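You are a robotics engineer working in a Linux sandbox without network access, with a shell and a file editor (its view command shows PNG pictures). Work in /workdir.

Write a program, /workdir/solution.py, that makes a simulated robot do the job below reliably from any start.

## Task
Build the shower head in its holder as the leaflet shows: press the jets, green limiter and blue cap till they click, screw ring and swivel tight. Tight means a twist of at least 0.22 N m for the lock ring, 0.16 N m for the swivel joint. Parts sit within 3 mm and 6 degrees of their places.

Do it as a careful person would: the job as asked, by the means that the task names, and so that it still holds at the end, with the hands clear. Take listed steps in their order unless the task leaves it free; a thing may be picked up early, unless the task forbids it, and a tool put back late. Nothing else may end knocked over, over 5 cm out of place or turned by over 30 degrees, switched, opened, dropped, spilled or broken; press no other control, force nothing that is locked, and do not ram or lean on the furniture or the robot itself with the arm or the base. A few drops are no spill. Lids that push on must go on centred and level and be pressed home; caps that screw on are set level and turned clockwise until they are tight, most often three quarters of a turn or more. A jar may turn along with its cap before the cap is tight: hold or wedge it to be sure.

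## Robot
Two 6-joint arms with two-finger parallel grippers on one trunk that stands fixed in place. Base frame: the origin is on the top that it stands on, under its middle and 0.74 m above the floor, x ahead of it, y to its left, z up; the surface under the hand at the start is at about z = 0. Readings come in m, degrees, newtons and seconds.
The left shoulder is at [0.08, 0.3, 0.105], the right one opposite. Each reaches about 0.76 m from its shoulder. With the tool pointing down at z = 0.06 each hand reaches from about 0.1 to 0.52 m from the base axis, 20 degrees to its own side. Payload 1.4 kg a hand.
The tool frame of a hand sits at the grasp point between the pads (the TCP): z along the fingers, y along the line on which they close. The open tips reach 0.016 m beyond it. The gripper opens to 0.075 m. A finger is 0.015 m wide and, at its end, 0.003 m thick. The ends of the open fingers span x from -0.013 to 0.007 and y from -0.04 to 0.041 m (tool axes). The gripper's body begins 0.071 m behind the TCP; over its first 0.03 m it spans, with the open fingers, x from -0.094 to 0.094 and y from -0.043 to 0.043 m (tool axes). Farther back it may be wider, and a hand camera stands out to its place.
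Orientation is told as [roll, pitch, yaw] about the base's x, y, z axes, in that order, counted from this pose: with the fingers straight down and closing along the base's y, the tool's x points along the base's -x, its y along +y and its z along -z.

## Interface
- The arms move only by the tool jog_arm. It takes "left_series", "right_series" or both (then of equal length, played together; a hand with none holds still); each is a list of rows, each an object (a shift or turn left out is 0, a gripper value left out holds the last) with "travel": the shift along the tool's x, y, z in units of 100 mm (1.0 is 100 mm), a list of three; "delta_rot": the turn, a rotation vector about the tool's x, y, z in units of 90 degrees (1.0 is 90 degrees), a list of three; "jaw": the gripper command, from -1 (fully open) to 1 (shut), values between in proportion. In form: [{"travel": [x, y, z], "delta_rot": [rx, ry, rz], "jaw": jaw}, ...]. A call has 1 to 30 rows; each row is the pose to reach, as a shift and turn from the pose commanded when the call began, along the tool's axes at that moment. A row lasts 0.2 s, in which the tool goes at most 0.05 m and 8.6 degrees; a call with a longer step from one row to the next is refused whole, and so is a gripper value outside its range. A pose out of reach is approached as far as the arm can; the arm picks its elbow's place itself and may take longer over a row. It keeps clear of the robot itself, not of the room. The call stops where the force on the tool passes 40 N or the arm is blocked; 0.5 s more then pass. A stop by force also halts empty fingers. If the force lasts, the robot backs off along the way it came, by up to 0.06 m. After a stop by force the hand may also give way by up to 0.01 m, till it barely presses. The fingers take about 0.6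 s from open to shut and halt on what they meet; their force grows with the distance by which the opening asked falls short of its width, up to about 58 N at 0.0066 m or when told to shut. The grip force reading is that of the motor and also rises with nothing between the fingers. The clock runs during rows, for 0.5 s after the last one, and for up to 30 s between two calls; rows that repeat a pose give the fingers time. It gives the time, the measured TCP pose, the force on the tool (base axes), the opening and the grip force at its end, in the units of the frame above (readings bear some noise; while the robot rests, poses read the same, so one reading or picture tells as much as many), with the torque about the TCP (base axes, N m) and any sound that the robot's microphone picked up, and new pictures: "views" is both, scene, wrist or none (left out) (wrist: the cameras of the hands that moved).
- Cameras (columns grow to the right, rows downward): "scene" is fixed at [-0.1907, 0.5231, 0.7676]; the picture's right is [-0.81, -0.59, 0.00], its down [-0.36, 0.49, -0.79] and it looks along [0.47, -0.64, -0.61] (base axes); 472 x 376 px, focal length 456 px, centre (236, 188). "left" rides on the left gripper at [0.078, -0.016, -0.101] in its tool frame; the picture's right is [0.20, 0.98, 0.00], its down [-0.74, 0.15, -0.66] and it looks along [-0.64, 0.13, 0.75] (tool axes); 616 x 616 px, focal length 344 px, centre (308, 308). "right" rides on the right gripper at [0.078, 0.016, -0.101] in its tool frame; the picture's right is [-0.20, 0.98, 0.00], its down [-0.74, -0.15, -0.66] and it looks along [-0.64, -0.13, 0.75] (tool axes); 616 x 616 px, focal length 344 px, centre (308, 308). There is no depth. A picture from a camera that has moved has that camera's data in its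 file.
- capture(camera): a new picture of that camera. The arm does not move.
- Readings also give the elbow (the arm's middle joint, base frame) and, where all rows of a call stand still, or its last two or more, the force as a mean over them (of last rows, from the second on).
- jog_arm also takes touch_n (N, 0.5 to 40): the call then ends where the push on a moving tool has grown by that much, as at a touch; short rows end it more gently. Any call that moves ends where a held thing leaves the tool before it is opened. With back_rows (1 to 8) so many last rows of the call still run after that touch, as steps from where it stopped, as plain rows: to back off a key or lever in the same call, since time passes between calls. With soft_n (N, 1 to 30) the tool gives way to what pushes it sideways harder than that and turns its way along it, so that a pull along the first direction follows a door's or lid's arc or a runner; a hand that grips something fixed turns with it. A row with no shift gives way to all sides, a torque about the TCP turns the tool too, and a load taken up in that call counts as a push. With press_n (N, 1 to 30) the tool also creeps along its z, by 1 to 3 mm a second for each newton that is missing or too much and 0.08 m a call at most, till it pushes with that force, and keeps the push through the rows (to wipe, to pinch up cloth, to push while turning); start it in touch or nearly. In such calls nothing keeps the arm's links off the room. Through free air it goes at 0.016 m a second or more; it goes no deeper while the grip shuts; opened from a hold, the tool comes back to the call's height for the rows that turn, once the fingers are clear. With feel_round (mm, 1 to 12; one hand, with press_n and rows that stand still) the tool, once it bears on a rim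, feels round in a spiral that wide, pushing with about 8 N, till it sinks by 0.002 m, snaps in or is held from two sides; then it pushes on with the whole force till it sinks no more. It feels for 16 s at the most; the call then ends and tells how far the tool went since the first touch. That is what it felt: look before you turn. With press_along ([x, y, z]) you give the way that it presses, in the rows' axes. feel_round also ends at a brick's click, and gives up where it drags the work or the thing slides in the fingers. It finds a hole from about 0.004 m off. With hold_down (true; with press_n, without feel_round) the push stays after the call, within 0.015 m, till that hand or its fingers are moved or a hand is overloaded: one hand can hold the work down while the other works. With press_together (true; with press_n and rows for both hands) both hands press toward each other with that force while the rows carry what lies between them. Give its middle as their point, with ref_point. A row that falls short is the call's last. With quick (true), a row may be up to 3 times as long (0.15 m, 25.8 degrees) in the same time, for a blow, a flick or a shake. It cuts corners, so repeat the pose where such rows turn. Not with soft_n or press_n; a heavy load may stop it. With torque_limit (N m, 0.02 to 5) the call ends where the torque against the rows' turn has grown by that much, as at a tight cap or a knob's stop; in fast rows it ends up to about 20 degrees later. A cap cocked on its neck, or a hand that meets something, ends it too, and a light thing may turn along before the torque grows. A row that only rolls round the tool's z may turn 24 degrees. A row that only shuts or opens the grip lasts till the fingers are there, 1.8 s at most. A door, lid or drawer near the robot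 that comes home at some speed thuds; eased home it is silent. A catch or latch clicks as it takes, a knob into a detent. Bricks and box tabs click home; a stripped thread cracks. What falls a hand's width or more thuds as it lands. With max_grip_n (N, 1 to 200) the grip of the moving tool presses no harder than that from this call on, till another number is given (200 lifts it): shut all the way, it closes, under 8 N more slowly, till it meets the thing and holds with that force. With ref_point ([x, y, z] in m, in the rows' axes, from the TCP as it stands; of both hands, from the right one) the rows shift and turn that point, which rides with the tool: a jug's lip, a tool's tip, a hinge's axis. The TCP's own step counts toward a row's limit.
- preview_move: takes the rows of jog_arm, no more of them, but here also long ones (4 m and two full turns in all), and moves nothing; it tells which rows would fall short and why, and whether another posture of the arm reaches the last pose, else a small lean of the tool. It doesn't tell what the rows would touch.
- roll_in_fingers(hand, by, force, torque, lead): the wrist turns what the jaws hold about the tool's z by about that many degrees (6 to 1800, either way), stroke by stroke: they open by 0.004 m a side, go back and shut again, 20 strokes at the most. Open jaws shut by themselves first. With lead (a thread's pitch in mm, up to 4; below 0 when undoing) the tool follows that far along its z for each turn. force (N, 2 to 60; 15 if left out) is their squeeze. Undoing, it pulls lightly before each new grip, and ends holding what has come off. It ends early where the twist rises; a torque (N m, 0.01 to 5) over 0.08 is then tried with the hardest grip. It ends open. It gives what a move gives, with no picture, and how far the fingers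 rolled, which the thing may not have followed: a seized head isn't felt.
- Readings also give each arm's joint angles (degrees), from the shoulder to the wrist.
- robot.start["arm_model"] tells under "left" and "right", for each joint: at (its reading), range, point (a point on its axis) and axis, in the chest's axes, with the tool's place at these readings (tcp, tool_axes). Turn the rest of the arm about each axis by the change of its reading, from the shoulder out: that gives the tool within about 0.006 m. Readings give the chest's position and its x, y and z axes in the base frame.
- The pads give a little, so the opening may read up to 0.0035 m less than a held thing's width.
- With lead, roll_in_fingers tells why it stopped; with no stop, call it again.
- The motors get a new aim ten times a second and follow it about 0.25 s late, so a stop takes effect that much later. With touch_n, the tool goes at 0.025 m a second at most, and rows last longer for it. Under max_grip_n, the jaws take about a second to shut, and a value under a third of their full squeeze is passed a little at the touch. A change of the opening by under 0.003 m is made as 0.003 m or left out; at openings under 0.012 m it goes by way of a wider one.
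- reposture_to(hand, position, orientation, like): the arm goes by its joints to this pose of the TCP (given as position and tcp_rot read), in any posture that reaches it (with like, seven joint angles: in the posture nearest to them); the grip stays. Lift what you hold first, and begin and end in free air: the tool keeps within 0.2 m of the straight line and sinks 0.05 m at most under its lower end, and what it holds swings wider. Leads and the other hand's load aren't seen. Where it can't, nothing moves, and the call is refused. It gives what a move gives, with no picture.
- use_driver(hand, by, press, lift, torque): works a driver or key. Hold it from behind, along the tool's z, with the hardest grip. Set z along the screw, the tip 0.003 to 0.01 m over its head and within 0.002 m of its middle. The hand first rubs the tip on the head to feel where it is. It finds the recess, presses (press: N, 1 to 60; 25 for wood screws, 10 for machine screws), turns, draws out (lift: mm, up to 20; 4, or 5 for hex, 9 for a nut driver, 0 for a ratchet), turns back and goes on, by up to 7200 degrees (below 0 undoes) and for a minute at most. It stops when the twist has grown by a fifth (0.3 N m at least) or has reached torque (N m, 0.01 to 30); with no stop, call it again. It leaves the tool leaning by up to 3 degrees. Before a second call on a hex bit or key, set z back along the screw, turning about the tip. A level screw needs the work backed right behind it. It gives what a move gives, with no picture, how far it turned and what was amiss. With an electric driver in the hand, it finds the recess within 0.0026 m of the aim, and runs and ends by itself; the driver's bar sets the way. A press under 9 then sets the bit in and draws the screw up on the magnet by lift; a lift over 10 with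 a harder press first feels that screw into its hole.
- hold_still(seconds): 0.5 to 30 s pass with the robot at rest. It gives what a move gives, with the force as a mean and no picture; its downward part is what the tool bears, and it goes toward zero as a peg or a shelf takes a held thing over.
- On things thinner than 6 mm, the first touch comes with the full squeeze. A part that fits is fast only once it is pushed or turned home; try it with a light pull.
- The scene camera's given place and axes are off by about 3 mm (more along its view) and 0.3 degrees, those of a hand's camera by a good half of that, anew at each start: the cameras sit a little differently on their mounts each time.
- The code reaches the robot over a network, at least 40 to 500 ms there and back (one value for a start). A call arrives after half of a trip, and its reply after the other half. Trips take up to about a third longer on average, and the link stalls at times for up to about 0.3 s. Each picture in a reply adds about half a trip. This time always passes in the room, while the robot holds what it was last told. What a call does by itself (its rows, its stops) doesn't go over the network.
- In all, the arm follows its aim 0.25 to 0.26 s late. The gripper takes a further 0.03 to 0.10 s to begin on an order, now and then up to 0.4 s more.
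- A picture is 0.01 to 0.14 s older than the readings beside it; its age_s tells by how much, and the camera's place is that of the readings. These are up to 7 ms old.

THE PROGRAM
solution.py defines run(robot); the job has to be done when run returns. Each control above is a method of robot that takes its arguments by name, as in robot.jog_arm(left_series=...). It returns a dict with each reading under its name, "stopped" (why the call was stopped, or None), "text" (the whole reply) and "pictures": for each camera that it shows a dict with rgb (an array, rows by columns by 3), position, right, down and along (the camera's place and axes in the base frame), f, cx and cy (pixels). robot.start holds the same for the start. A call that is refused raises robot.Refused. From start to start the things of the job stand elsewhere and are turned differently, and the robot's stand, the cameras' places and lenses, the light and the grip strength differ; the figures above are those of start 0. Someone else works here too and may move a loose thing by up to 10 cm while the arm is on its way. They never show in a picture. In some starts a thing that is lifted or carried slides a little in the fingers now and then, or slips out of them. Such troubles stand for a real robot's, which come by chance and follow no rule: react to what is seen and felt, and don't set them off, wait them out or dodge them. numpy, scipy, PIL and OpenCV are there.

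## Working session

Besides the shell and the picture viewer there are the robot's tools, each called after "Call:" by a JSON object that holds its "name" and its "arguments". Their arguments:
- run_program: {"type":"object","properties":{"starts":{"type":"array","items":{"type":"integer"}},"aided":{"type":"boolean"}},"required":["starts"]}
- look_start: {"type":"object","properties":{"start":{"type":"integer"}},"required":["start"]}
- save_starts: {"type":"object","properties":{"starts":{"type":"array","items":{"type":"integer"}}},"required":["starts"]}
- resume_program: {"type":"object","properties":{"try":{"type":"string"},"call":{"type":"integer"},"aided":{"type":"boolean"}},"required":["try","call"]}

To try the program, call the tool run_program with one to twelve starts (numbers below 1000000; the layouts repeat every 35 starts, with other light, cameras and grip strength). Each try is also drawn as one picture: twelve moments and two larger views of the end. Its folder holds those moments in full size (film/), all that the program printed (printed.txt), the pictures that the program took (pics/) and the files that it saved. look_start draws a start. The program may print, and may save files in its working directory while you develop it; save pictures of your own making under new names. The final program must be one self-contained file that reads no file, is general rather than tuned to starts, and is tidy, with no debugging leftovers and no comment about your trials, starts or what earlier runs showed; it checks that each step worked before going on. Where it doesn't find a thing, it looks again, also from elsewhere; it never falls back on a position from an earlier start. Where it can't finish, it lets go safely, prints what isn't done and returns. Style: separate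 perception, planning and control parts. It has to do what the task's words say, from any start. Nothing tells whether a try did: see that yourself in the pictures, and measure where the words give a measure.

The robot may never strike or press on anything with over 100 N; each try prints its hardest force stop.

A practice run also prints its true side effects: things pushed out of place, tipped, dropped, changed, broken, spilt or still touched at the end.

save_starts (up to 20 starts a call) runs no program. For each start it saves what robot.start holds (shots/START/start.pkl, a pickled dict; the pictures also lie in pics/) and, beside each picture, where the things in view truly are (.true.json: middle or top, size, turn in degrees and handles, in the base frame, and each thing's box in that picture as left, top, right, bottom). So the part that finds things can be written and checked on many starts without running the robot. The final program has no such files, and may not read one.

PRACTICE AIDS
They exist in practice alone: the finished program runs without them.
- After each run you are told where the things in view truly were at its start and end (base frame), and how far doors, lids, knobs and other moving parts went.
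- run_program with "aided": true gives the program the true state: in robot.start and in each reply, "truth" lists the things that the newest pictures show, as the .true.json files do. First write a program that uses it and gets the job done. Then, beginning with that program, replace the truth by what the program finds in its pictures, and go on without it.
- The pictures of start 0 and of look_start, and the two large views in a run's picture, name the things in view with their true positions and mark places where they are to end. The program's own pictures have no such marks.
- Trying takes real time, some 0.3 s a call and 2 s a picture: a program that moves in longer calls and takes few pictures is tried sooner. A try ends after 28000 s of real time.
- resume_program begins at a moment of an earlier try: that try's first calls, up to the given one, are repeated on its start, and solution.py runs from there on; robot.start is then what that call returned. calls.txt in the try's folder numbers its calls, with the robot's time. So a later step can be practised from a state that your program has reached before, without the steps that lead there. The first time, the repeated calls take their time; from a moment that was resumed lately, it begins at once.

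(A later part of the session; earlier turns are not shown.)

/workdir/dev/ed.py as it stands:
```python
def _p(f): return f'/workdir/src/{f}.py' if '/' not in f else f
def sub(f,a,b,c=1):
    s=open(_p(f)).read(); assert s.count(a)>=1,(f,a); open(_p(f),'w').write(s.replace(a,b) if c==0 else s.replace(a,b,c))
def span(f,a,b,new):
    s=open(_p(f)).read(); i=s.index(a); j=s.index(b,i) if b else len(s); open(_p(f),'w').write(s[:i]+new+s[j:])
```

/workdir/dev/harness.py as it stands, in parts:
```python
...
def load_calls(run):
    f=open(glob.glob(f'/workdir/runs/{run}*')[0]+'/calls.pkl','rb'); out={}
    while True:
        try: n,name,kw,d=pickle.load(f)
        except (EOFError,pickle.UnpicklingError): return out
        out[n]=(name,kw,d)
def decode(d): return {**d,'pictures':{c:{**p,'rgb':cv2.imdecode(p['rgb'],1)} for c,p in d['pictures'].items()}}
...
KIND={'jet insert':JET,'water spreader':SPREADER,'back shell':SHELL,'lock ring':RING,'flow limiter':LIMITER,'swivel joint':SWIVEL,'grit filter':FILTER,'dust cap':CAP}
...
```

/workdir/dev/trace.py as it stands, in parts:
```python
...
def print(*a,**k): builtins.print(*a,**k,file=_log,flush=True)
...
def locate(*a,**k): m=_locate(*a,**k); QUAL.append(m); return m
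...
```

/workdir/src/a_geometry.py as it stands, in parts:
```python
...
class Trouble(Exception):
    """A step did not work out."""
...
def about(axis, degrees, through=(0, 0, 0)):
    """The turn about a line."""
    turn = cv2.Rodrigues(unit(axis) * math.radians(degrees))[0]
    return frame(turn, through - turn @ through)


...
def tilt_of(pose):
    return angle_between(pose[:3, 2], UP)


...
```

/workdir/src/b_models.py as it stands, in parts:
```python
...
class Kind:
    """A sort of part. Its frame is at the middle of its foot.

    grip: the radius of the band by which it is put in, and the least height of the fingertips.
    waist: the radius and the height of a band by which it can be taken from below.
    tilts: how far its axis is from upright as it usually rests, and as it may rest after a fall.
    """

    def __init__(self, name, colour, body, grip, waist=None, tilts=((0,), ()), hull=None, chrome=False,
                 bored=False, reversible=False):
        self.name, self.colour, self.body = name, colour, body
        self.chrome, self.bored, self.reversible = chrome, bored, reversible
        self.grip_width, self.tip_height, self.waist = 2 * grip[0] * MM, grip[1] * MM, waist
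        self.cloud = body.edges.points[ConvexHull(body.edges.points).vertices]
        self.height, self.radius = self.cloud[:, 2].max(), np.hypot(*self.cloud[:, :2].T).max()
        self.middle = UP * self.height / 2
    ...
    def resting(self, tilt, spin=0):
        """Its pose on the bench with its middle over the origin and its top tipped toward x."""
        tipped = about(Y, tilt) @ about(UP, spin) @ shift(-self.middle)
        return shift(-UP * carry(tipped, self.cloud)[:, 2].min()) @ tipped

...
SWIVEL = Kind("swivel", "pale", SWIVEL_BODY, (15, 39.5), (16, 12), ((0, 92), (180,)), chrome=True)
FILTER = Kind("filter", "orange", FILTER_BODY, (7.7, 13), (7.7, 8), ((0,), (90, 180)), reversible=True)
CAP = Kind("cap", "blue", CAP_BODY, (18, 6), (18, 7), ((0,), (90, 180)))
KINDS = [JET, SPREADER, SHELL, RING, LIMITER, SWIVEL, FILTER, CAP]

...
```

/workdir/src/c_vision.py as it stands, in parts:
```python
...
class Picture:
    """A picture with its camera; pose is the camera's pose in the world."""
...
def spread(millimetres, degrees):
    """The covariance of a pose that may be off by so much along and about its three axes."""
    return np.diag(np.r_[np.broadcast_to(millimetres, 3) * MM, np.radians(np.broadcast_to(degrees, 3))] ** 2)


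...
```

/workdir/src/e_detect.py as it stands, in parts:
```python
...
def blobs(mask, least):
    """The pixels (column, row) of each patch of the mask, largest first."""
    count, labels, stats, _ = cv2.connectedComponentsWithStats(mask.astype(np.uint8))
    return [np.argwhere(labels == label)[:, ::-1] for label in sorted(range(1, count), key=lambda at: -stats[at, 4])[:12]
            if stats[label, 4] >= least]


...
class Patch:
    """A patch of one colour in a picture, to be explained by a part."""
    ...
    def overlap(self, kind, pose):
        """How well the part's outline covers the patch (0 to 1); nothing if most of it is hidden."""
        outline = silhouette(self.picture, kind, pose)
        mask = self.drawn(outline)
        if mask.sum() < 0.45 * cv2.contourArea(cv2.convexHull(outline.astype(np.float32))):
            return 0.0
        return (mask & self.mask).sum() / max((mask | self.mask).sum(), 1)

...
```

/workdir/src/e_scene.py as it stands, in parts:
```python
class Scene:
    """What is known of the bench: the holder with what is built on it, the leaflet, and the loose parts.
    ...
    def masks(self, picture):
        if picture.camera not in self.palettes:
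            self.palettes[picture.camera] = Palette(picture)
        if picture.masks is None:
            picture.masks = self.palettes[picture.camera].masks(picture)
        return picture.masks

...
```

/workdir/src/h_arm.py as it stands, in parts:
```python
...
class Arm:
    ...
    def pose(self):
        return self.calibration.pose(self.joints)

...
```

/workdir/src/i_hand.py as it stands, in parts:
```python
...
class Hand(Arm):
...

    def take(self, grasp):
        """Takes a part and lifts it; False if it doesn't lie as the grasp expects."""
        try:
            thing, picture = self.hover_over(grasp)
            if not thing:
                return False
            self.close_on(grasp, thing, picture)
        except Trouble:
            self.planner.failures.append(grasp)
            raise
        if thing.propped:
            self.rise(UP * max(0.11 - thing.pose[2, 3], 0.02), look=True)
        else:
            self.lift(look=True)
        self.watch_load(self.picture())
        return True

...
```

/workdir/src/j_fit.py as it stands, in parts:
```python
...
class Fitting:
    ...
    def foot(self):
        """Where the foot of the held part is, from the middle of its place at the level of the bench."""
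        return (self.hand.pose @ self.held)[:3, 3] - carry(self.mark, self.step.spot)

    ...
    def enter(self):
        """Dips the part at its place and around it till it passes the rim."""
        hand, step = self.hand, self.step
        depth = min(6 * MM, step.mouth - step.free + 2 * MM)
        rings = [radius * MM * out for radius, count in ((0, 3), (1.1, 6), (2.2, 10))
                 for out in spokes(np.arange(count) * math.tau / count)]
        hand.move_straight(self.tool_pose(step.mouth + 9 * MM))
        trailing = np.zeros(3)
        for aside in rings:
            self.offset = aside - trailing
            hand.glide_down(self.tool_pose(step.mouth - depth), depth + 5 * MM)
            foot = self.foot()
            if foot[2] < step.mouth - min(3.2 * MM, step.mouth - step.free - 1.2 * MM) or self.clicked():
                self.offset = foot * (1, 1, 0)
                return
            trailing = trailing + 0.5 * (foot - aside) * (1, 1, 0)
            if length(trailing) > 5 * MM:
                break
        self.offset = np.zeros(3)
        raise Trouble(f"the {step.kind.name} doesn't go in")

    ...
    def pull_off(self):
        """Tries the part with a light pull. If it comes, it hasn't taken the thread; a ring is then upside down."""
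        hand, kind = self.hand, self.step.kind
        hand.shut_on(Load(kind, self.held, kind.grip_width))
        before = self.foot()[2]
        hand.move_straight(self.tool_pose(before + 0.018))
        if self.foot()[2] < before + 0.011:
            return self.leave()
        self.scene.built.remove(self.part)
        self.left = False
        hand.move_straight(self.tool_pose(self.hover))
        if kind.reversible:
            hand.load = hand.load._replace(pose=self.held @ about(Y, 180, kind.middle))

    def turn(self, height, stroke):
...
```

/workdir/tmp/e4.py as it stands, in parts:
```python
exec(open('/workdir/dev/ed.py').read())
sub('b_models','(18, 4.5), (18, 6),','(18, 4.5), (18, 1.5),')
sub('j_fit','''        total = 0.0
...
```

View /workdir/tmp/a.png

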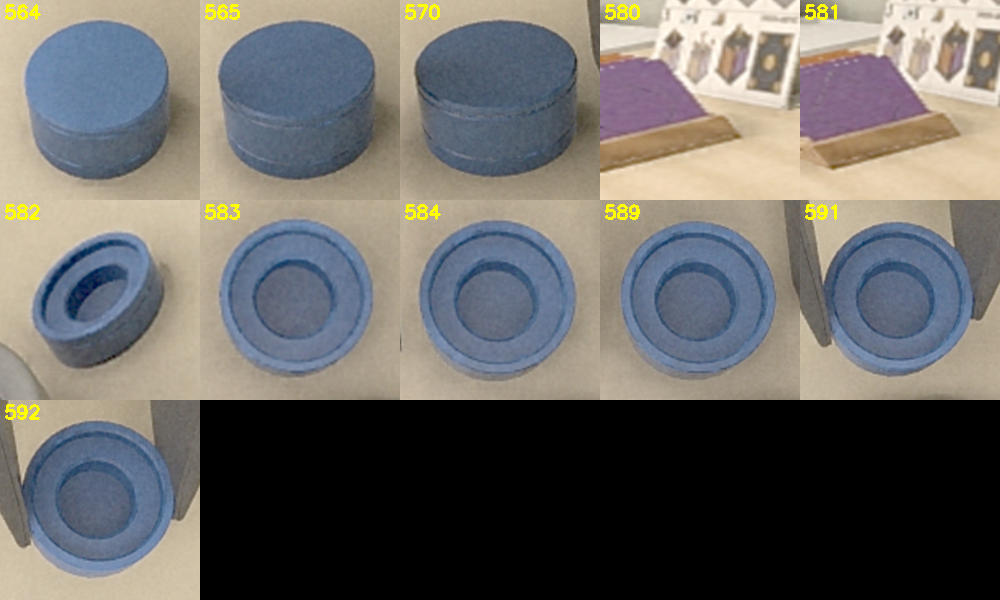

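```bash
cd /workdir; cat > tmp/capt.py <<'E'
exec(open('/workdir/dev/harness.py').read())
def test(run,lo,hi,kind):
    C=load_calls(run); S=Scene()
    for c in ('left','right'): S.masks(Picture(decode(C[0][2])['pictures'][c],c))
    for n in C:
        if lo<=n<=hi:
            for c,data in decode(C[n][2])['pictures'].items():
                if c=='scene': continue
                p=Picture(data,c); b=blobs(S.masks(p)[kind.colour],200); T=[t for t in C[n][2]['truth'] if KIND.get(t['name']) is kind]
                if not b or not T: continue
                pa=Patch(p,b[0],np.ones(p.covered.shape,np.uint8)); out=[]
                for rest in kind.rests:
                    R=[]
                    for g in pa.resting(kind,rest):
                        m=locate(p,kind.body,g.pose,spread(6,4)); R.append(((m.quality-.35)*m.count,m.quality,m.count,pa.overlap(kind,p.pose@m.pose)))
                    if R: out.append(f'{tilt_of(rest):.0f}: '+'%.0f q%.2f n%d o%.2f'%max(R))
                print(run,n,T[0].get('tilt'),' | '.join(out))
test('051_start6',563,571,CAP); test('051_start6',582,589,CAP); test('051_start4',686,700,CAP); test('051_start3',620,642,CAP)
E
python3 tmp/capt.py
```

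```text
051_start6 564 0 0: 56 q0.96 n93 o0.96 | 90: 14 q0.52 n82 o0.90 | 180: 40 q0.67 n126 o0.96
051_start6 565 0 0: 49 q0.94 n83 o0.96 | 90: 8 q0.45 n79 o0.84 | 180: 39 q0.66 n126 o0.96
051_start6 570 0 0: 44 q0.89 n82 o0.95 | 90: 0 q0.35 n75 o0.75 | 180: 39 q0.66 n128 o0.95
051_start6 582 180 0: 57 q0.97 n92 o0.92 | 90: 37 q0.64 n129 o0.89 | 180: 64 q0.86 n126 o0.92
051_start6 583 180 0: 62 q0.97 n100 o0.98 | 90: 11 q0.45 n113 o0.69 | 180: 65 q0.93 n111 o0.99
051_start6 584 180 0: 59 q0.95 n98 o0.97 | 90: 8 q0.42 n114 o0.77 | 180: 56 q0.86 n110 o0.97
051_start6 589 180 0: 56 q0.91 n99 o0.97 | 90: 7 q0.41 n114 o0.80 | 180: 58 q0.88 n110 o0.97
051_start4 687 180 
051_start4 688 180 
051_start4 689 180 
051_start4 690 180 0: 32 q0.80 n71 o0.92 | 90: 27 q0.74 n71 o0.91 | 180: 52 q0.81 n111 o0.91
051_start4 695 180 
051_start4 700 180 0: 38 q0.77 n91 o0.92 | 90: 24 q0.63 n83 o0.88 | 180: 54 q0.77 n128 o0.91
051_start3 620 0 0: 53 q0.93 n91 o0.96 | 90: 39 q0.77 n91 o0.94 | 180: 38 q0.65 n128 o0.96
051_start3 621 0 0: 57 q0.95 n95 o0.97 | 90: 21 q0.51 n129 o0.91 | 180: 37 q0.65 n126 o0.97
051_start3 622 0 0: 47 q0.92 n83 o0.97 | 90: 8 q0.45 n79 o0.90 | 180: 35 q0.63 n126 o0.97
051_start3 625 0 0: 42 q0.89 n79 o0.95 | 90: 5 q0.42 n79 o0.89 | 180: 33 q0.61 n127 o0.95
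051_start3 627 1 
051_start3 634 0 0: 57 q0.97 n92 o0.96 | 90: 44 q0.83 n91 o0.93 | 180: 40 q0.66 n128 o0.95
051_start3 635 0 0: 56 q0.97 n91 o0.96 | 90: 47 q0.87 n91 o0.94 | 180: 44 q0.69 n129 o0.96
051_start3 636 0 0: 56 q0.97 n91 o0.96 | 90: 43 q0.82 n91 o0.94 | 180: 40 q0.66 n128 o0.95
051_start3 637 0 0: 53 q0.92 n93 o0.98 | 90: 19 q0.50 n129 o0.91 | 180: 36 q0.63 n126 o0.97
051_start3 638 0 0: 48 q0.93 n83 o0.96 | 90: 6 q0.43 n77 o0.90 | 180: 37 q0.64 n126 o0.96
051_start3 642 0 0: 42 q0.88 n79 o0.96 | 90: 2 q0.37 n80 o0.89 | 180: 33 q0.61 n127 o0.95
```

```bash
cd /workdir; cat > tmp/e5.py <<'E'
exec(open('/workdir/dev/ed.py').read())
sub('b_models','((0,), (90, 180)))\nKINDS','((0,), (90, 180)), reversible=True)\nKINDS')
sub('b_models','''and as it may rest after a fall.
''','''and as it may rest after a fall.
    reversible: its ends look alike, so which one is up shows only when it is put in.
''')
sub('j_fit','''        if kind.reversible:
            hand.load = hand.load._replace(pose=self.held @ about(Y, 180, kind.middle))
''','''        hand.take_as_inverted()
''')
sub('j_fit','''        self.offset = np.zeros(3)
        raise Trouble(f"the {step.kind.name} doesn't go in")''','''        if self.foot()[2] > step.mouth + 5 * MM:
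            hand.take_as_inverted()
        self.offset = np.zeros(3)
        raise Trouble(f"the {step.kind.name} doesn't go in")''')
sub('i_hand','''    def take(self, grasp):''','''    def take_as_inverted(self):
        """Concludes that the held part is the other way up than it was thought to be, if it can be."""
        if self.load.kind.reversible:
            self.load = self.load._replace(pose=self.load.pose @ about(Y, 180, self.load.kind.middle))

    def take(self, grasp):''')
E
python3 tmp/e5.py; grep -B9 -A6 "filter can't" runs/051_start4/log.txt | cut -c1-170; grep -B3 -A4 "swivel isn't" runs/051_start6/log.txt | cut -c1-170
```

```text
#574   turn 109 False (-0.4 -0.4 1.4) w 0.029 T (0.07)
#581   turn 109 False (-0.2 -0.0 0.6) w 0.0288 T (0.05)
#593   turn 109 False (-0.1 0.7 0.0) w 0.029 T (0.12)
#613   turn 25 True (0.4 -1.1 0.3) w 0.029 T (-0.16 0.19 0.21 0.22 0.22 0.25 0.25 0.28 0.26 0.31 0.51)
#617 sight_mark holder q0.86/55 guide q0.00/0 mark (0.5 -0.6 0.2) plate (0.1 0.1) -0.0
#617 in_place swivel True fast True h 1.1 q0.84/185 T(-0 1 111)/0
#617 plan filter (107 306 11) T(107 308 11)/0 tilt0 0 by left tilt 38 w 15 ease 35.5 direct
#625 close_on (12.6 0.0 26.4) ax(-35.3 -0.0) q0.87/75 w 0.014
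#626   load (11.8 -0.2 25.8) ax(-35.1 -0.1) d(-0.8 -0.2 -0.6) 0.3deg q0.87/45 0.87 w 0.014
Trying again: the filter can't be put in as it is held.
#628   load (11.8 -0.2 25.7) ax(-35.0 -0.1) d(0.0 -0.0 -0.1) 0.1deg q0.84/45 0.86 w 0.014
#632 put_down (-170 80 0) now fil(-170 75 10)42/0 T(-169 76 11)/0
#632 plan filter (-170 75 10) T(-169 76 11)/0 tilt0 0 by right tilt 20 w 15 ease 46.7 direct
#644 close_on (6.4 -0.0 29.9) ax(-19.5 0.0) q0.89/81 w 0.014
#645   load (6.2 0.2 30.1) ax(-19.5 0.1) d(-0.2 0.2 0.2) 0.1deg q0.92/48 0.91 w 0.014
#646   load (6.1 0.2 30.3) ax(-19.5 0.1) d(-0.1 -0.1 0.2) 0.0deg q0.92/49 0.92 w 0.014
#369   load (46.1 -0.6 25.4) ax(-55.3 0.7) d(1.3 -0.2 -2.4) 2.9deg q0.51/148 0.63 w 0.0287
#373 put_down (-174 86 4) now swi(-168 78 27)10/0 T(-169 82 27)/0
#373 plan swivel (-168 78 27) T(-169 82 27)/0 tilt0 0 by right tilt 20 w 30 ease 53.4 direct
Trying again: the swivel isn't where it was seen.
#378 search True swi(-263 -384 17)1 swi(-170 86 25)4 [3s]
#378 plan swivel (-170 86 25) T(-169 82 27)/0 tilt0 0 by right tilt 20 w 30 ease 52.3 direct
#385 close_on (16.0 -0.0 54.1) ax(-19.2 0.0) q0.68/197 w 0.029
#386   load (15.7 0.3 53.3) ax(-18.3 0.3) d(-0.2 0.3 -0.8) 1.0deg q0.79/148 0.86 w 0.029
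--
#395 plan swivel (-66 223 15) T(-65 219 16)/93 tilt0 92 by right tilt -54 w 30 ease 22.9 relay to 0
#396 hover_over REPLAN [4s]
#396 plan swivel (-66 239 15)  tilt0 92 by left tilt -54 w 30 ease 22.7 relay to 0
Trying again: the swivel isn't where it was seen.
#400 search True swi(-68 225 15)15
#400 plan swivel (-68 225 15) T(-65 219 16)/93 tilt0 92 by right tilt -54 w 30 ease 23.1 relay to 0
#402 hover_over REPLAN
#402 plan swivel (-67 239 15) T(-65 219 16)/93 tilt0 92 by left tilt 54 w 30 ease 19.3 relay to 0
```

```bash
cd /workdir; ls; wc -l src/*.py; cat dev/inject.json; cat dev/build.sh dev/stub.sh; ls runs | tail -5
```

```text
dev
old
pics
runs
shots
solution.py
src
start0
tmp
   205 src/a_geometry.py
   249 src/b_models.py
   181 src/c_vision.py
   111 src/d_calibration.py
   198 src/e_detect.py
   144 src/e_scene.py
   154 src/f_space.py
   402 src/g_plan.py
   194 src/h_arm.py
   235 src/i_hand.py
   267 src/j_fit.py
   196 src/k_job.py
  2536 total
{"range":[50,140],"lock ring":2,"swivel":2,"cap":1}
#!/bin/bash
# final single file
cd /workdir; first=1; : > solution.py
for f in src/*.py; do [ $first = 1 ] || printf '\n\n' >> solution.py; first=0; cat $f >> solution.py; done
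python3 -m py_compile solution.py && wc -l solution.py; rm -rf __pycache__
#!/bin/bash
echo "exec(open('/workdir/dev/trace.py').read())" > /workdir/solution.py
050_start2
051_start3
051_start4
051_start6
051_start7
```

```bash
cd /workdir; cat src/k_job.py src/j_fit.py
```

```text
# =============================================================================
# Control: the whole job
# =============================================================================

class Job:
    def __init__(self, robot):
        self.robot, self.scene, self.active = robot, Scene(), None
        self.hands = [Hand(robot, side, self.scene) for side in ("right", "left")]
        self.planner = Planner(self.scene, self.hands)
        self.to_do = list(STEPS)
        for hand in self.hands:
            hand.planner = self.planner

    def overview(self):
        return Picture(self.robot.capture(camera="scene")["pictures"]["scene"], "scene")

    def first_looks(self):
        """Pictures that can be had before anything is known, each with the hand that took it."""
        yield self.overview(), None
        yield Picture(self.robot.start["pictures"]["scene"], "scene"), None
        for swing in (20, 50, 0, 75, -25):
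            for hand in self.hands:
                hand.follow([DRAWN_IN + (swing, 0, 0, 0, 0, 0)], look=True)
                yield hand.picture(), hand
            yield self.overview(), None

    def find_fixtures(self):
        scene, pictures = self.scene, []
        for picture, hand in self.first_looks():
            if scene.holder is None:
                scene.holder = find_holder(picture, scene.masks(picture))
            if not hand or (scene.holder is not None and hand.calibrate(picture) is not None):
                pictures.append(picture)
            if scene.holder is not None:
                leaflet = find_leaflet(pictures, [scene.masks(each) for each in pictures], scene.holder)
                if leaflet is not None:
                    return scene.settle(scene.holder, leaflet)
        raise Trouble("the holder and the leaflet weren't found")

    def get_ready(self):
        for hand in self.hands:
            hand.draw_in()
        self.find_fixtures()
        for hand in self.hands:
            hand.parking = self.planner.parking(hand)
        self.hands.sort(key=lambda hand: length(self.scene.holder[:3, 3] - hand.linkage.root) - 0.03 * hand.linkage.sign)
        for hand in self.hands:
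            self.use(hand).get_bearings()
        if not self.planner.able:
            raise Trouble("neither hand sees the holder")
        self.search(lambda: not self.unfound(), None, 10)

    def use(self, hand):
        """Clears the way for a hand."""
        for other in self.hands:
            if other is not hand:
                other.park()
        self.active = hand
        return hand

    def unfound(self):
        kinds = [step.kind for step in self.to_do]
        return [kind for kind in KINDS if len(self.scene.of_kind(kind)) < kinds.count(kind)]

    def search(self, found, around, views):
        """Looks at those parts of the bench that haven't been seen, first near a place, till found() holds."""
        scene = self.scene
        weights = np.exp(-np.linalg.norm(scene.cells - scene.holder[:3, 3], axis=1) ** 2 / (2 * 0.22 ** 2))
        if around is not None:
            weights += 30 * np.exp(-np.linalg.norm((scene.cells - around)[:, :2], axis=1) ** 2 / (2 * 0.075 ** 2))
        weights *= self.planner.space(STAND_BALLS).distances(scene.cells + UP * 0.005)[1:].min(0) > 0
        for count in range(views):
            if not found() and count % 4 == 1:
                scene.update(self.overview(), self.planner.robot_balls())
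            if found():
                break
            wanted = weights.reshape(scene.unseen.shape) * (scene.unseen + 0.02)
            hand, joints = self.planner.search_view(wanted, self.active)
            if hand:
                self.use(hand).opening = OPEN
                hand.travel(joints)
                hand.look()
        return found()

    def plan(self, step, may_relay):
        """A grasp for a part of the step's kind, and the rest in which to set it down first, if it has to be."""
        things = sorted(self.scene.of_kind(step.kind), key=lambda thing: -thing.merit)
        grasps = [self.planner.direct_grasp(hand, thing, step) for thing in things for hand in self.planner.able]
        best = max(filter(None, grasps), key=lambda grasp: grasp.ease + 4 * (grasp.arm is self.active), default=None)
        if best and (best.ease > 35 or not may_relay):
            return best, None
        for thing in things:
            relay = self.planner.relay(thing, step, 11 if may_relay else 30)
            if relay and not (best and relay[0].ease - tilt_cost(relay[0].hold.tilt) + 18 < best.ease):
                return relay
        return best, None

    def drag_nearer(self, kind):
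        for thing in sorted(self.scene.of_kind(kind), key=lambda thing: -thing.merit):
            haul = self.planner.haul(thing)
            if haul:
                return self.use(haul.arm).drag(haul)
            self.scene.forget(thing)
        raise Trouble(f"no {kind.name} lies where it can be taken")

    def fetch(self, step):
        """Gives a hand that holds a part for the step."""
        relays = 0
        for _ in range(16):
            if not self.search(lambda: self.scene.of_kind(step.kind), None, 14):
                raise Trouble(f"no {step.kind.name} was found")
            grasp, rest = self.plan(step, relays == 0)
            if grasp is None:
                self.drag_nearer(step.kind)
            elif self.use(grasp.arm).take(grasp):
                if rest is None:
                    return grasp.arm
                self.set_down(grasp.arm, rest, step)
                relays += 1
        raise Trouble(f"the {step.kind.name} couldn't be brought to hand")

    def set_down(self, hand, rest, step):
        """Leaves what a hand holds on the bench: in this rest and handy for the step if it can, else anyhow."""
        rests = [rest, *(other for other in step.kind.releases + step.kind.rests[2:] if other is not rest)]
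        for _ in range(4):
            poses = (self.planner.set_down(hand, hand.held[0], hand.load, rest, step, handy)
                     for handy in (True, False) for rest in rests)
            pose = next((pose for pose in poses if pose is not None), None)
            if pose is None:
                break
            hand.travel_over(pose @ inverse(hand.load.pose), 0.035)
            hand.watch_load(hand.look())
            gaps = self.planner.router(hand, hand.width, hand.load).gaps(hand.joints_for(pose @ inverse(hand.load.pose)))
            if gaps[1] > 4 * MM:
                return hand.put_down(pose)
        raise Trouble(f"no spot was found for the {step.kind.name}")

    def free_hand(self, hand):
        """Brings a hand back to free air, empty."""
        if hand.pose[2, 3] < 0.2:
            hand.rise(UP * HOVER)
        if hand.load:
            self.set_down(hand, hand.load.kind.releases[0], self.to_do[0])

    def carry_out(self, step):
        """Takes a part, puts it in and makes it fast, looking after each of these and mending what went wrong."""
        fitting = trouble = None
        for _ in range(20):
            try:
                if trouble:
                    fitting = None if fitting and fitting.hand.load and not fitting.left else fitting
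                    for hand in self.hands:
                        self.free_hand(hand)
                if fitting and self.use(fitting.hand) and fitting.in_place():
                    if fitting.fast:
                        return
                    fitting.secure()
                else:
                    if fitting or isinstance(trouble, Missing):
                        self.scene.unseen[:] = True
                        near = trouble.thing.place if isinstance(trouble, Missing) else fitting.part.place
                        fitting = None
                        self.search(lambda: step.kind not in self.unfound(), near, 8)
                    fitting = Fitting(self.fetch(step), step)
                    fitting.put_in()
                trouble = None
            except Trouble as new_trouble:
                trouble = new_trouble
                self.scene.upset.add(step.kind)
                print(f"Trying again: {trouble}.")
        raise trouble or Trouble(f"the {step.kind.name} doesn't get fast in its place")

    def build(self):
        self.get_ready()
        while self.to_do:
            self.carry_out(self.to_do[0])
            self.to_do.pop(0)
            self.scene.upset &= {step.kind for step in self.to_do}

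    def finish(self):
        """Sets down what is still held and takes the hands away from the work."""
        for hand in sorted(self.hands * 3, key=lambda hand: hand is not self.active) if self.planner.able else ():
            with contextlib.suppress(Trouble):
                self.free_hand(hand)
                hand.park()


def run(robot):
    job = Job(robot)
    try:
        job.build()
        print("The shower head is built.")
    except Trouble as trouble:
        print(f"Giving up: {trouble}. Not done: {', '.join(step.kind.name for step in job.to_do)}.")
    finally:
        job.finish()
# =============================================================================
# Control: putting a part in
# =============================================================================

class Fitting:
    """One step of the leaflet, from the moment that a hand holds the part.

    mark is the plate's pose as the hand has last seen it; held and yaw tell how the hand comes at the part.
    """

    def __init__(self, hand, step):
        self.hand, self.step, self.scene, self.planner = hand, step, hand.scene, hand.planner
        self.mark, self.entry, self.held = self.scene.holder @ self.scene.plate, None, None
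        self.offset, self.yaw, self.height = np.zeros(3), 0.0, step.free
        self.part = Thing(step.kind, self.mark @ shift(step.spot + UP * step.home))
        self.hover = self.planner.hover_height(step)
        self.left, self.fast = False, step.fixing == "rest"

    def part_pose(self, height, turn=0.0):
        return stance(carry(self.mark, self.step.spot) + self.offset + UP * height, self.yaw + turn)

    def tool_pose(self, height, turn=0.0):
        return self.part_pose(height, turn) @ inverse(self.held)

    def foot(self):
        """Where the foot of the held part is, from the middle of its place at the level of the bench."""
        return (self.hand.pose @ self.held)[:3, 3] - carry(self.mark, self.step.spot)

    def plan_on(self, held, entry):
        self.held, self.entry, self.offset = held, entry, np.zeros(3)
        self.yaw = entry.yaw + wrapped(bearing(self.mark[:, 0]) - bearing(self.scene.holder[:, 0]))

    # ---- looking

    def sight_mark(self, picture):
        """Finds the plate, which has some play in the holder, by what the part is to be lined up with."""
        seen = self.hand.calibrate(picture)
        holder, doubt = (self.scene.holder, picture.doubt(self.scene.holder)) if seen is None else (seen, 0)
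        body, at = self.step.guide
        guide = Estimate(body, holder @ self.scene.plate @ at, spread((0.6, 0.6, 0.1), (0.05, 0.05, 0.6)) + doubt)
        found = guide.refine(picture, [screen for screen in self.hand.screens()[1:] if screen[0] is not body], 0.4)
        if not found and seen is None:
            return
        top = UP * max(self.step.mouth - at[2, 3], 0)
        place = carry(guide.pose, top) - UP * at[2, 3] - top
        self.mark = stance(place, bearing((guide.pose if body is PLATE else holder @ self.scene.plate)[:, 0]))
        if found and seen is not None and body in (PLATE, STEM):
            plate = inverse(stance(holder[:3, 3], bearing(holder[:, 0]))) @ self.mark
            self.scene.plate = between(self.scene.plate, stance(plate[:3, 3] * (1, 1, 0), bearing(plate[:, 0])), 0.5)

    def look_from_near(self, tool, body, pose, shunned=()):
        """A picture of a body on the holder from near a tool pose."""
        joints = self.planner.vantage(self.hand, tool, body, pose, shunned)
        self.hand.travel(self.hand.joints_for(tool) if joints is None else joints)
        picture = self.hand.picture()
        if self.hand.load:
            self.hand.watch_load(picture)
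        self.sight_mark(picture)
        return picture

    def in_place(self):
        """Looks whether the part sits in its place, fast or not, and notes how high."""
        step, hand, tried = self.step, self.hand, []
        if self.part not in self.scene.built:
            self.scene.built.append(self.part)
        for _ in range(3):
            picture = self.look_from_near(hand.pose, step.kind.body, self.part.pose, tried)
            tried.append(hand.joints)
            expected = self.mark @ shift(step.spot + UP * (step.home if self.fast else self.height))
            part = Estimate(step.kind.body, expected, spread((0.7, 0.7, 2.5), (1, 1, 2)))
            screens = [screen for screen in self.scene.screens() if screen[0] is not part.body]
            if part.refine(picture, screens, 0.45 if step.kind.colour == "pale" else 0.6) and part.match.count > 20:
                self.height = (part.pose - self.mark)[2, 3]
                if step.home - 2.5 * MM < self.height < (step.home if self.fast else step.free) + 2.5 * MM:
                    return True
        self.scene.built.remove(self.part)
        self.scene.upset.add(step.kind)
        hand.survey(picture)
        if step.kind.bored:
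            self.look_on_stem(picture)
        return False

    def look_on_stem(self, picture):
        """Notes the part as loose if it hangs on the stem, too high or turned."""
        kind, doubt = self.step.kind, spread((1, 1, 3), (3, 3, 5)) + picture.doubt(self.mark)
        poses = [self.mark @ stance(UP * height, yaw) for height in np.arange(self.step.free + 4 * MM, 0.1, 8 * MM)
                 for yaw in (range(0, 90, 10) if kind.square else (0,))]
        match = max((locate(picture, kind.body, pose, doubt, self.scene.screens()) for pose in poses),
                    key=lambda match: match.quality * (match.count > 40))
        pose = picture.pose @ match.pose
        if match.quality > 0.55 and (pose - self.mark)[2, 3] > self.step.free + 2 * MM:
            self.scene.note(Thing(kind, pose, 100, propped=True))

    # ---- putting in

    def line_up(self):
        """Carries the part over its place and measures both."""
        hand, (body, at) = self.hand, self.step.guide
        for count in range(4):
            entry = self.planner.entry(hand, self.step, hand.load.pose)
            if not entry:
                raise Trouble(f"the {self.step.kind.name} can't be put in as it is held")
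            self.plan_on(hand.load.pose, entry)
            if count == 0:
                self.look_from_near(self.tool_pose(self.hover), body, self.mark @ at)
                continue
            hand.travel(hand.joints_for(self.tool_pose(self.hover)))
            hand.watch_load(hand.picture())
            if tilt_of(hand.pose @ hand.load.pose) < 4:
                break
        self.plan_on(hand.load.pose, self.entry)

    def enter(self):
        """Dips the part at its place and around it till it passes the rim."""
        hand, step = self.hand, self.step
        depth = min(6 * MM, step.mouth - step.free + 2 * MM)
        rings = [radius * MM * out for radius, count in ((0, 3), (1.1, 6), (2.2, 10))
                 for out in spokes(np.arange(count) * math.tau / count)]
        hand.move_straight(self.tool_pose(step.mouth + 9 * MM))
        trailing = np.zeros(3)
        for aside in rings:
            self.offset = aside - trailing
            hand.glide_down(self.tool_pose(step.mouth - depth), depth + 5 * MM)
            foot = self.foot()
            if foot[2] < step.mouth - min(3.2 * MM, step.mouth - step.free - 1.2 * MM) or self.clicked():
                self.offset = foot * (1, 1, 0)
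                return
            trailing = trailing + 0.5 * (foot - aside) * (1, 1, 0)
            if length(trailing) > 5 * MM:
                break
        if self.foot()[2] > step.mouth + 5 * MM:
            hand.take_as_inverted()
        self.offset = np.zeros(3)
        raise Trouble(f"the {step.kind.name} doesn't go in")

    def lower(self):
        """Slides the part down as far as it goes freely."""
        hand, step = self.hand, self.step
        if self.foot()[2] > step.free + 6 * MM:
            hand.move_straight(self.tool_pose(step.free + 4 * MM))
        for depth, turn in ((2, 0), (4, 3), (4, -3), (6, 0)):
            if self.foot()[2] < step.free + 1.2 * MM:
                return
            hand.send(hand.aims_for([hand.joints_for(self.tool_pose(step.free - depth * MM, turn))] * 2))
        if self.foot()[2] > step.free + 2.5 * MM:
            raise Trouble(f"the {step.kind.name} sticks on its way down")

    def leave(self):
        """Opens the fingers and goes up till they are clear of the part."""
        hand, step = self.hand, self.step
        hand.let_go()
        self.left = True
        hand.rise(UP * (self.hover - step.home + (0.01 if step.spot.any() else -0.01)))

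    def put_in(self):
        step = self.step
        self.line_up()
        self.hand.sounds.clear()
        self.enter()
        self.lower()
        if step.fixing == "snap":
            self.push(range(9, 25, 3))
        elif step.fixing == "screw":
            self.turn(self.foot()[2], self.entry.stroke)
        self.leave()
        self.fast |= step.fixing == "snap" and self.clicked()

    # ---- making fast

    def come_down(self, way):
        """Brings the empty hand down to the part in its place, for holding or for pressing it."""
        hand = self.hand
        hold, entry = self.planner.best_hold(hand, self.step, way)
        hand.opening = hold.width and opened(hold.width)
        self.plan_on(hold.pose, entry)
        above = self.tool_pose(self.height + 0.025)
        hand.travel(hand.joints_for(above))
        picture, kind = hand.picture(), self.step.kind
        self.sight_mark(picture)
        part = Estimate(kind.body, self.part_pose(self.height), spread((1, 1, 1), (0.5, 0.5, 1)))
        if part.refine(picture, [screen for screen in self.scene.screens() if screen[0] is not kind.body]):
            self.mark = shift((part.pose - self.part_pose(self.height))[:3, 3]) @ self.mark
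        hand.move_straight(self.tool_pose(self.height + 0.008))
        hand.approach(self.tool_pose(self.height))

    def secure(self):
        if self.step.fixing == "screw":
            self.screw()
        else:
            self.press_from_above()

    def clicked(self):
        return any("snap" in sound or "click" in sound for sound in self.hand.sounds)

    def push(self, forces):
        """Pushes straight down, harder each time, till the part clicks."""
        hand = self.hand
        joints, point = hand.joints, carry(self.mark, self.step.spot) + UP * self.step.free
        for force in forces:
            if self.clicked() or not hand.send([hand.pressing_down(joints, point, force)] * 2):
                break

    def press_from_above(self):
        """Presses the part with the tips of the shut fingers."""
        hand = self.hand
        self.come_down(pressing)
        hand.glide_down(self.tool_pose(self.height - 6 * MM), 0.006)
        self.push(range(12, 37, 4))
        hand.relax()
        hand.rise(UP * 0.03)
        hand.grip(opened(self.step.kind.grip_width))
        self.fast = self.clicked()

    def screw(self):
        """Turns the part clockwise, stroke by stroke, till it is tight."""
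        hand, step = self.hand, self.step
        self.come_down(holding)
        to_go = (self.height - step.home) / PITCH * 360 + 450
        while to_go > 0:
            hand.shut_on(Load(step.kind, self.held, step.kind.grip_width))
            self.offset = self.foot() * (1, 1, 0)
            turned, self.fast = self.turn(self.foot()[2], self.entry.stroke)
            if self.fast:
                return self.leave()
            to_go -= turned
            self.height, self.offset = max(self.height - PITCH * turned / 360, step.home), np.zeros(3)
            hand.let_go()
            hand.follow([hand.joints_for(self.tool_pose(self.height + 3 * MM, -back)) for back in np.r_[turned:0:-10, 0]])
            hand.approach(self.tool_pose(self.height), 0.003)
        self.pull_off()
        raise Trouble(f"the {step.kind.name} doesn't get tight")

    def pull_off(self):
        """Tries the part with a light pull. If it comes, it hasn't taken the thread; a ring is then upside down."""
        hand, kind = self.hand, self.step.kind
        hand.shut_on(Load(kind, self.held, kind.grip_width))
        before = self.foot()[2]
        hand.move_straight(self.tool_pose(before + 0.018))
        if self.foot()[2] < before + 0.011:
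            return self.leave()
        self.scene.built.remove(self.part)
        self.left = False
        hand.move_straight(self.tool_pose(self.hover))
        hand.take_as_inverted()

    def turn(self, height, stroke):
        """One stroke under a light push; gives how far the hand turned and whether the part is tight."""
        hand = self.hand

        def aims(turns):
            goals = [hand.joints_for(self.tool_pose(height - PITCH * turn / 360, -turn)) for turn in turns]
            return [hand.pushing(aim, self.part_pose(height)[:3, 3], -3 * UP) for aim in hand.aims_for(goals)]

        def turned():
            return wrapped(self.yaw - bearing((hand.pose @ self.held)[:, 0]))

        if hand.send(aims(range(5, stroke + 1, 5)), torque_limit=0.17):
            return turned(), False
        self.offset, twists = self.foot() * (1, 1, 0), []
        for turn in np.arange(turned() + 2, stroke + 6, 2):
            hand.send(aims([turn]) * 2)
            twists.append(hand.torque[2])
            if twists[-1] > self.step.twist + 0.23:
                return turned(), True
            if len(twists) > 5 and max(twists[-4:]) < 0.15:
                break
        return max(turned(), 10), len(twists) > 8 and np.median(twists[-8:]) > self.step.twist + 0.1
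```

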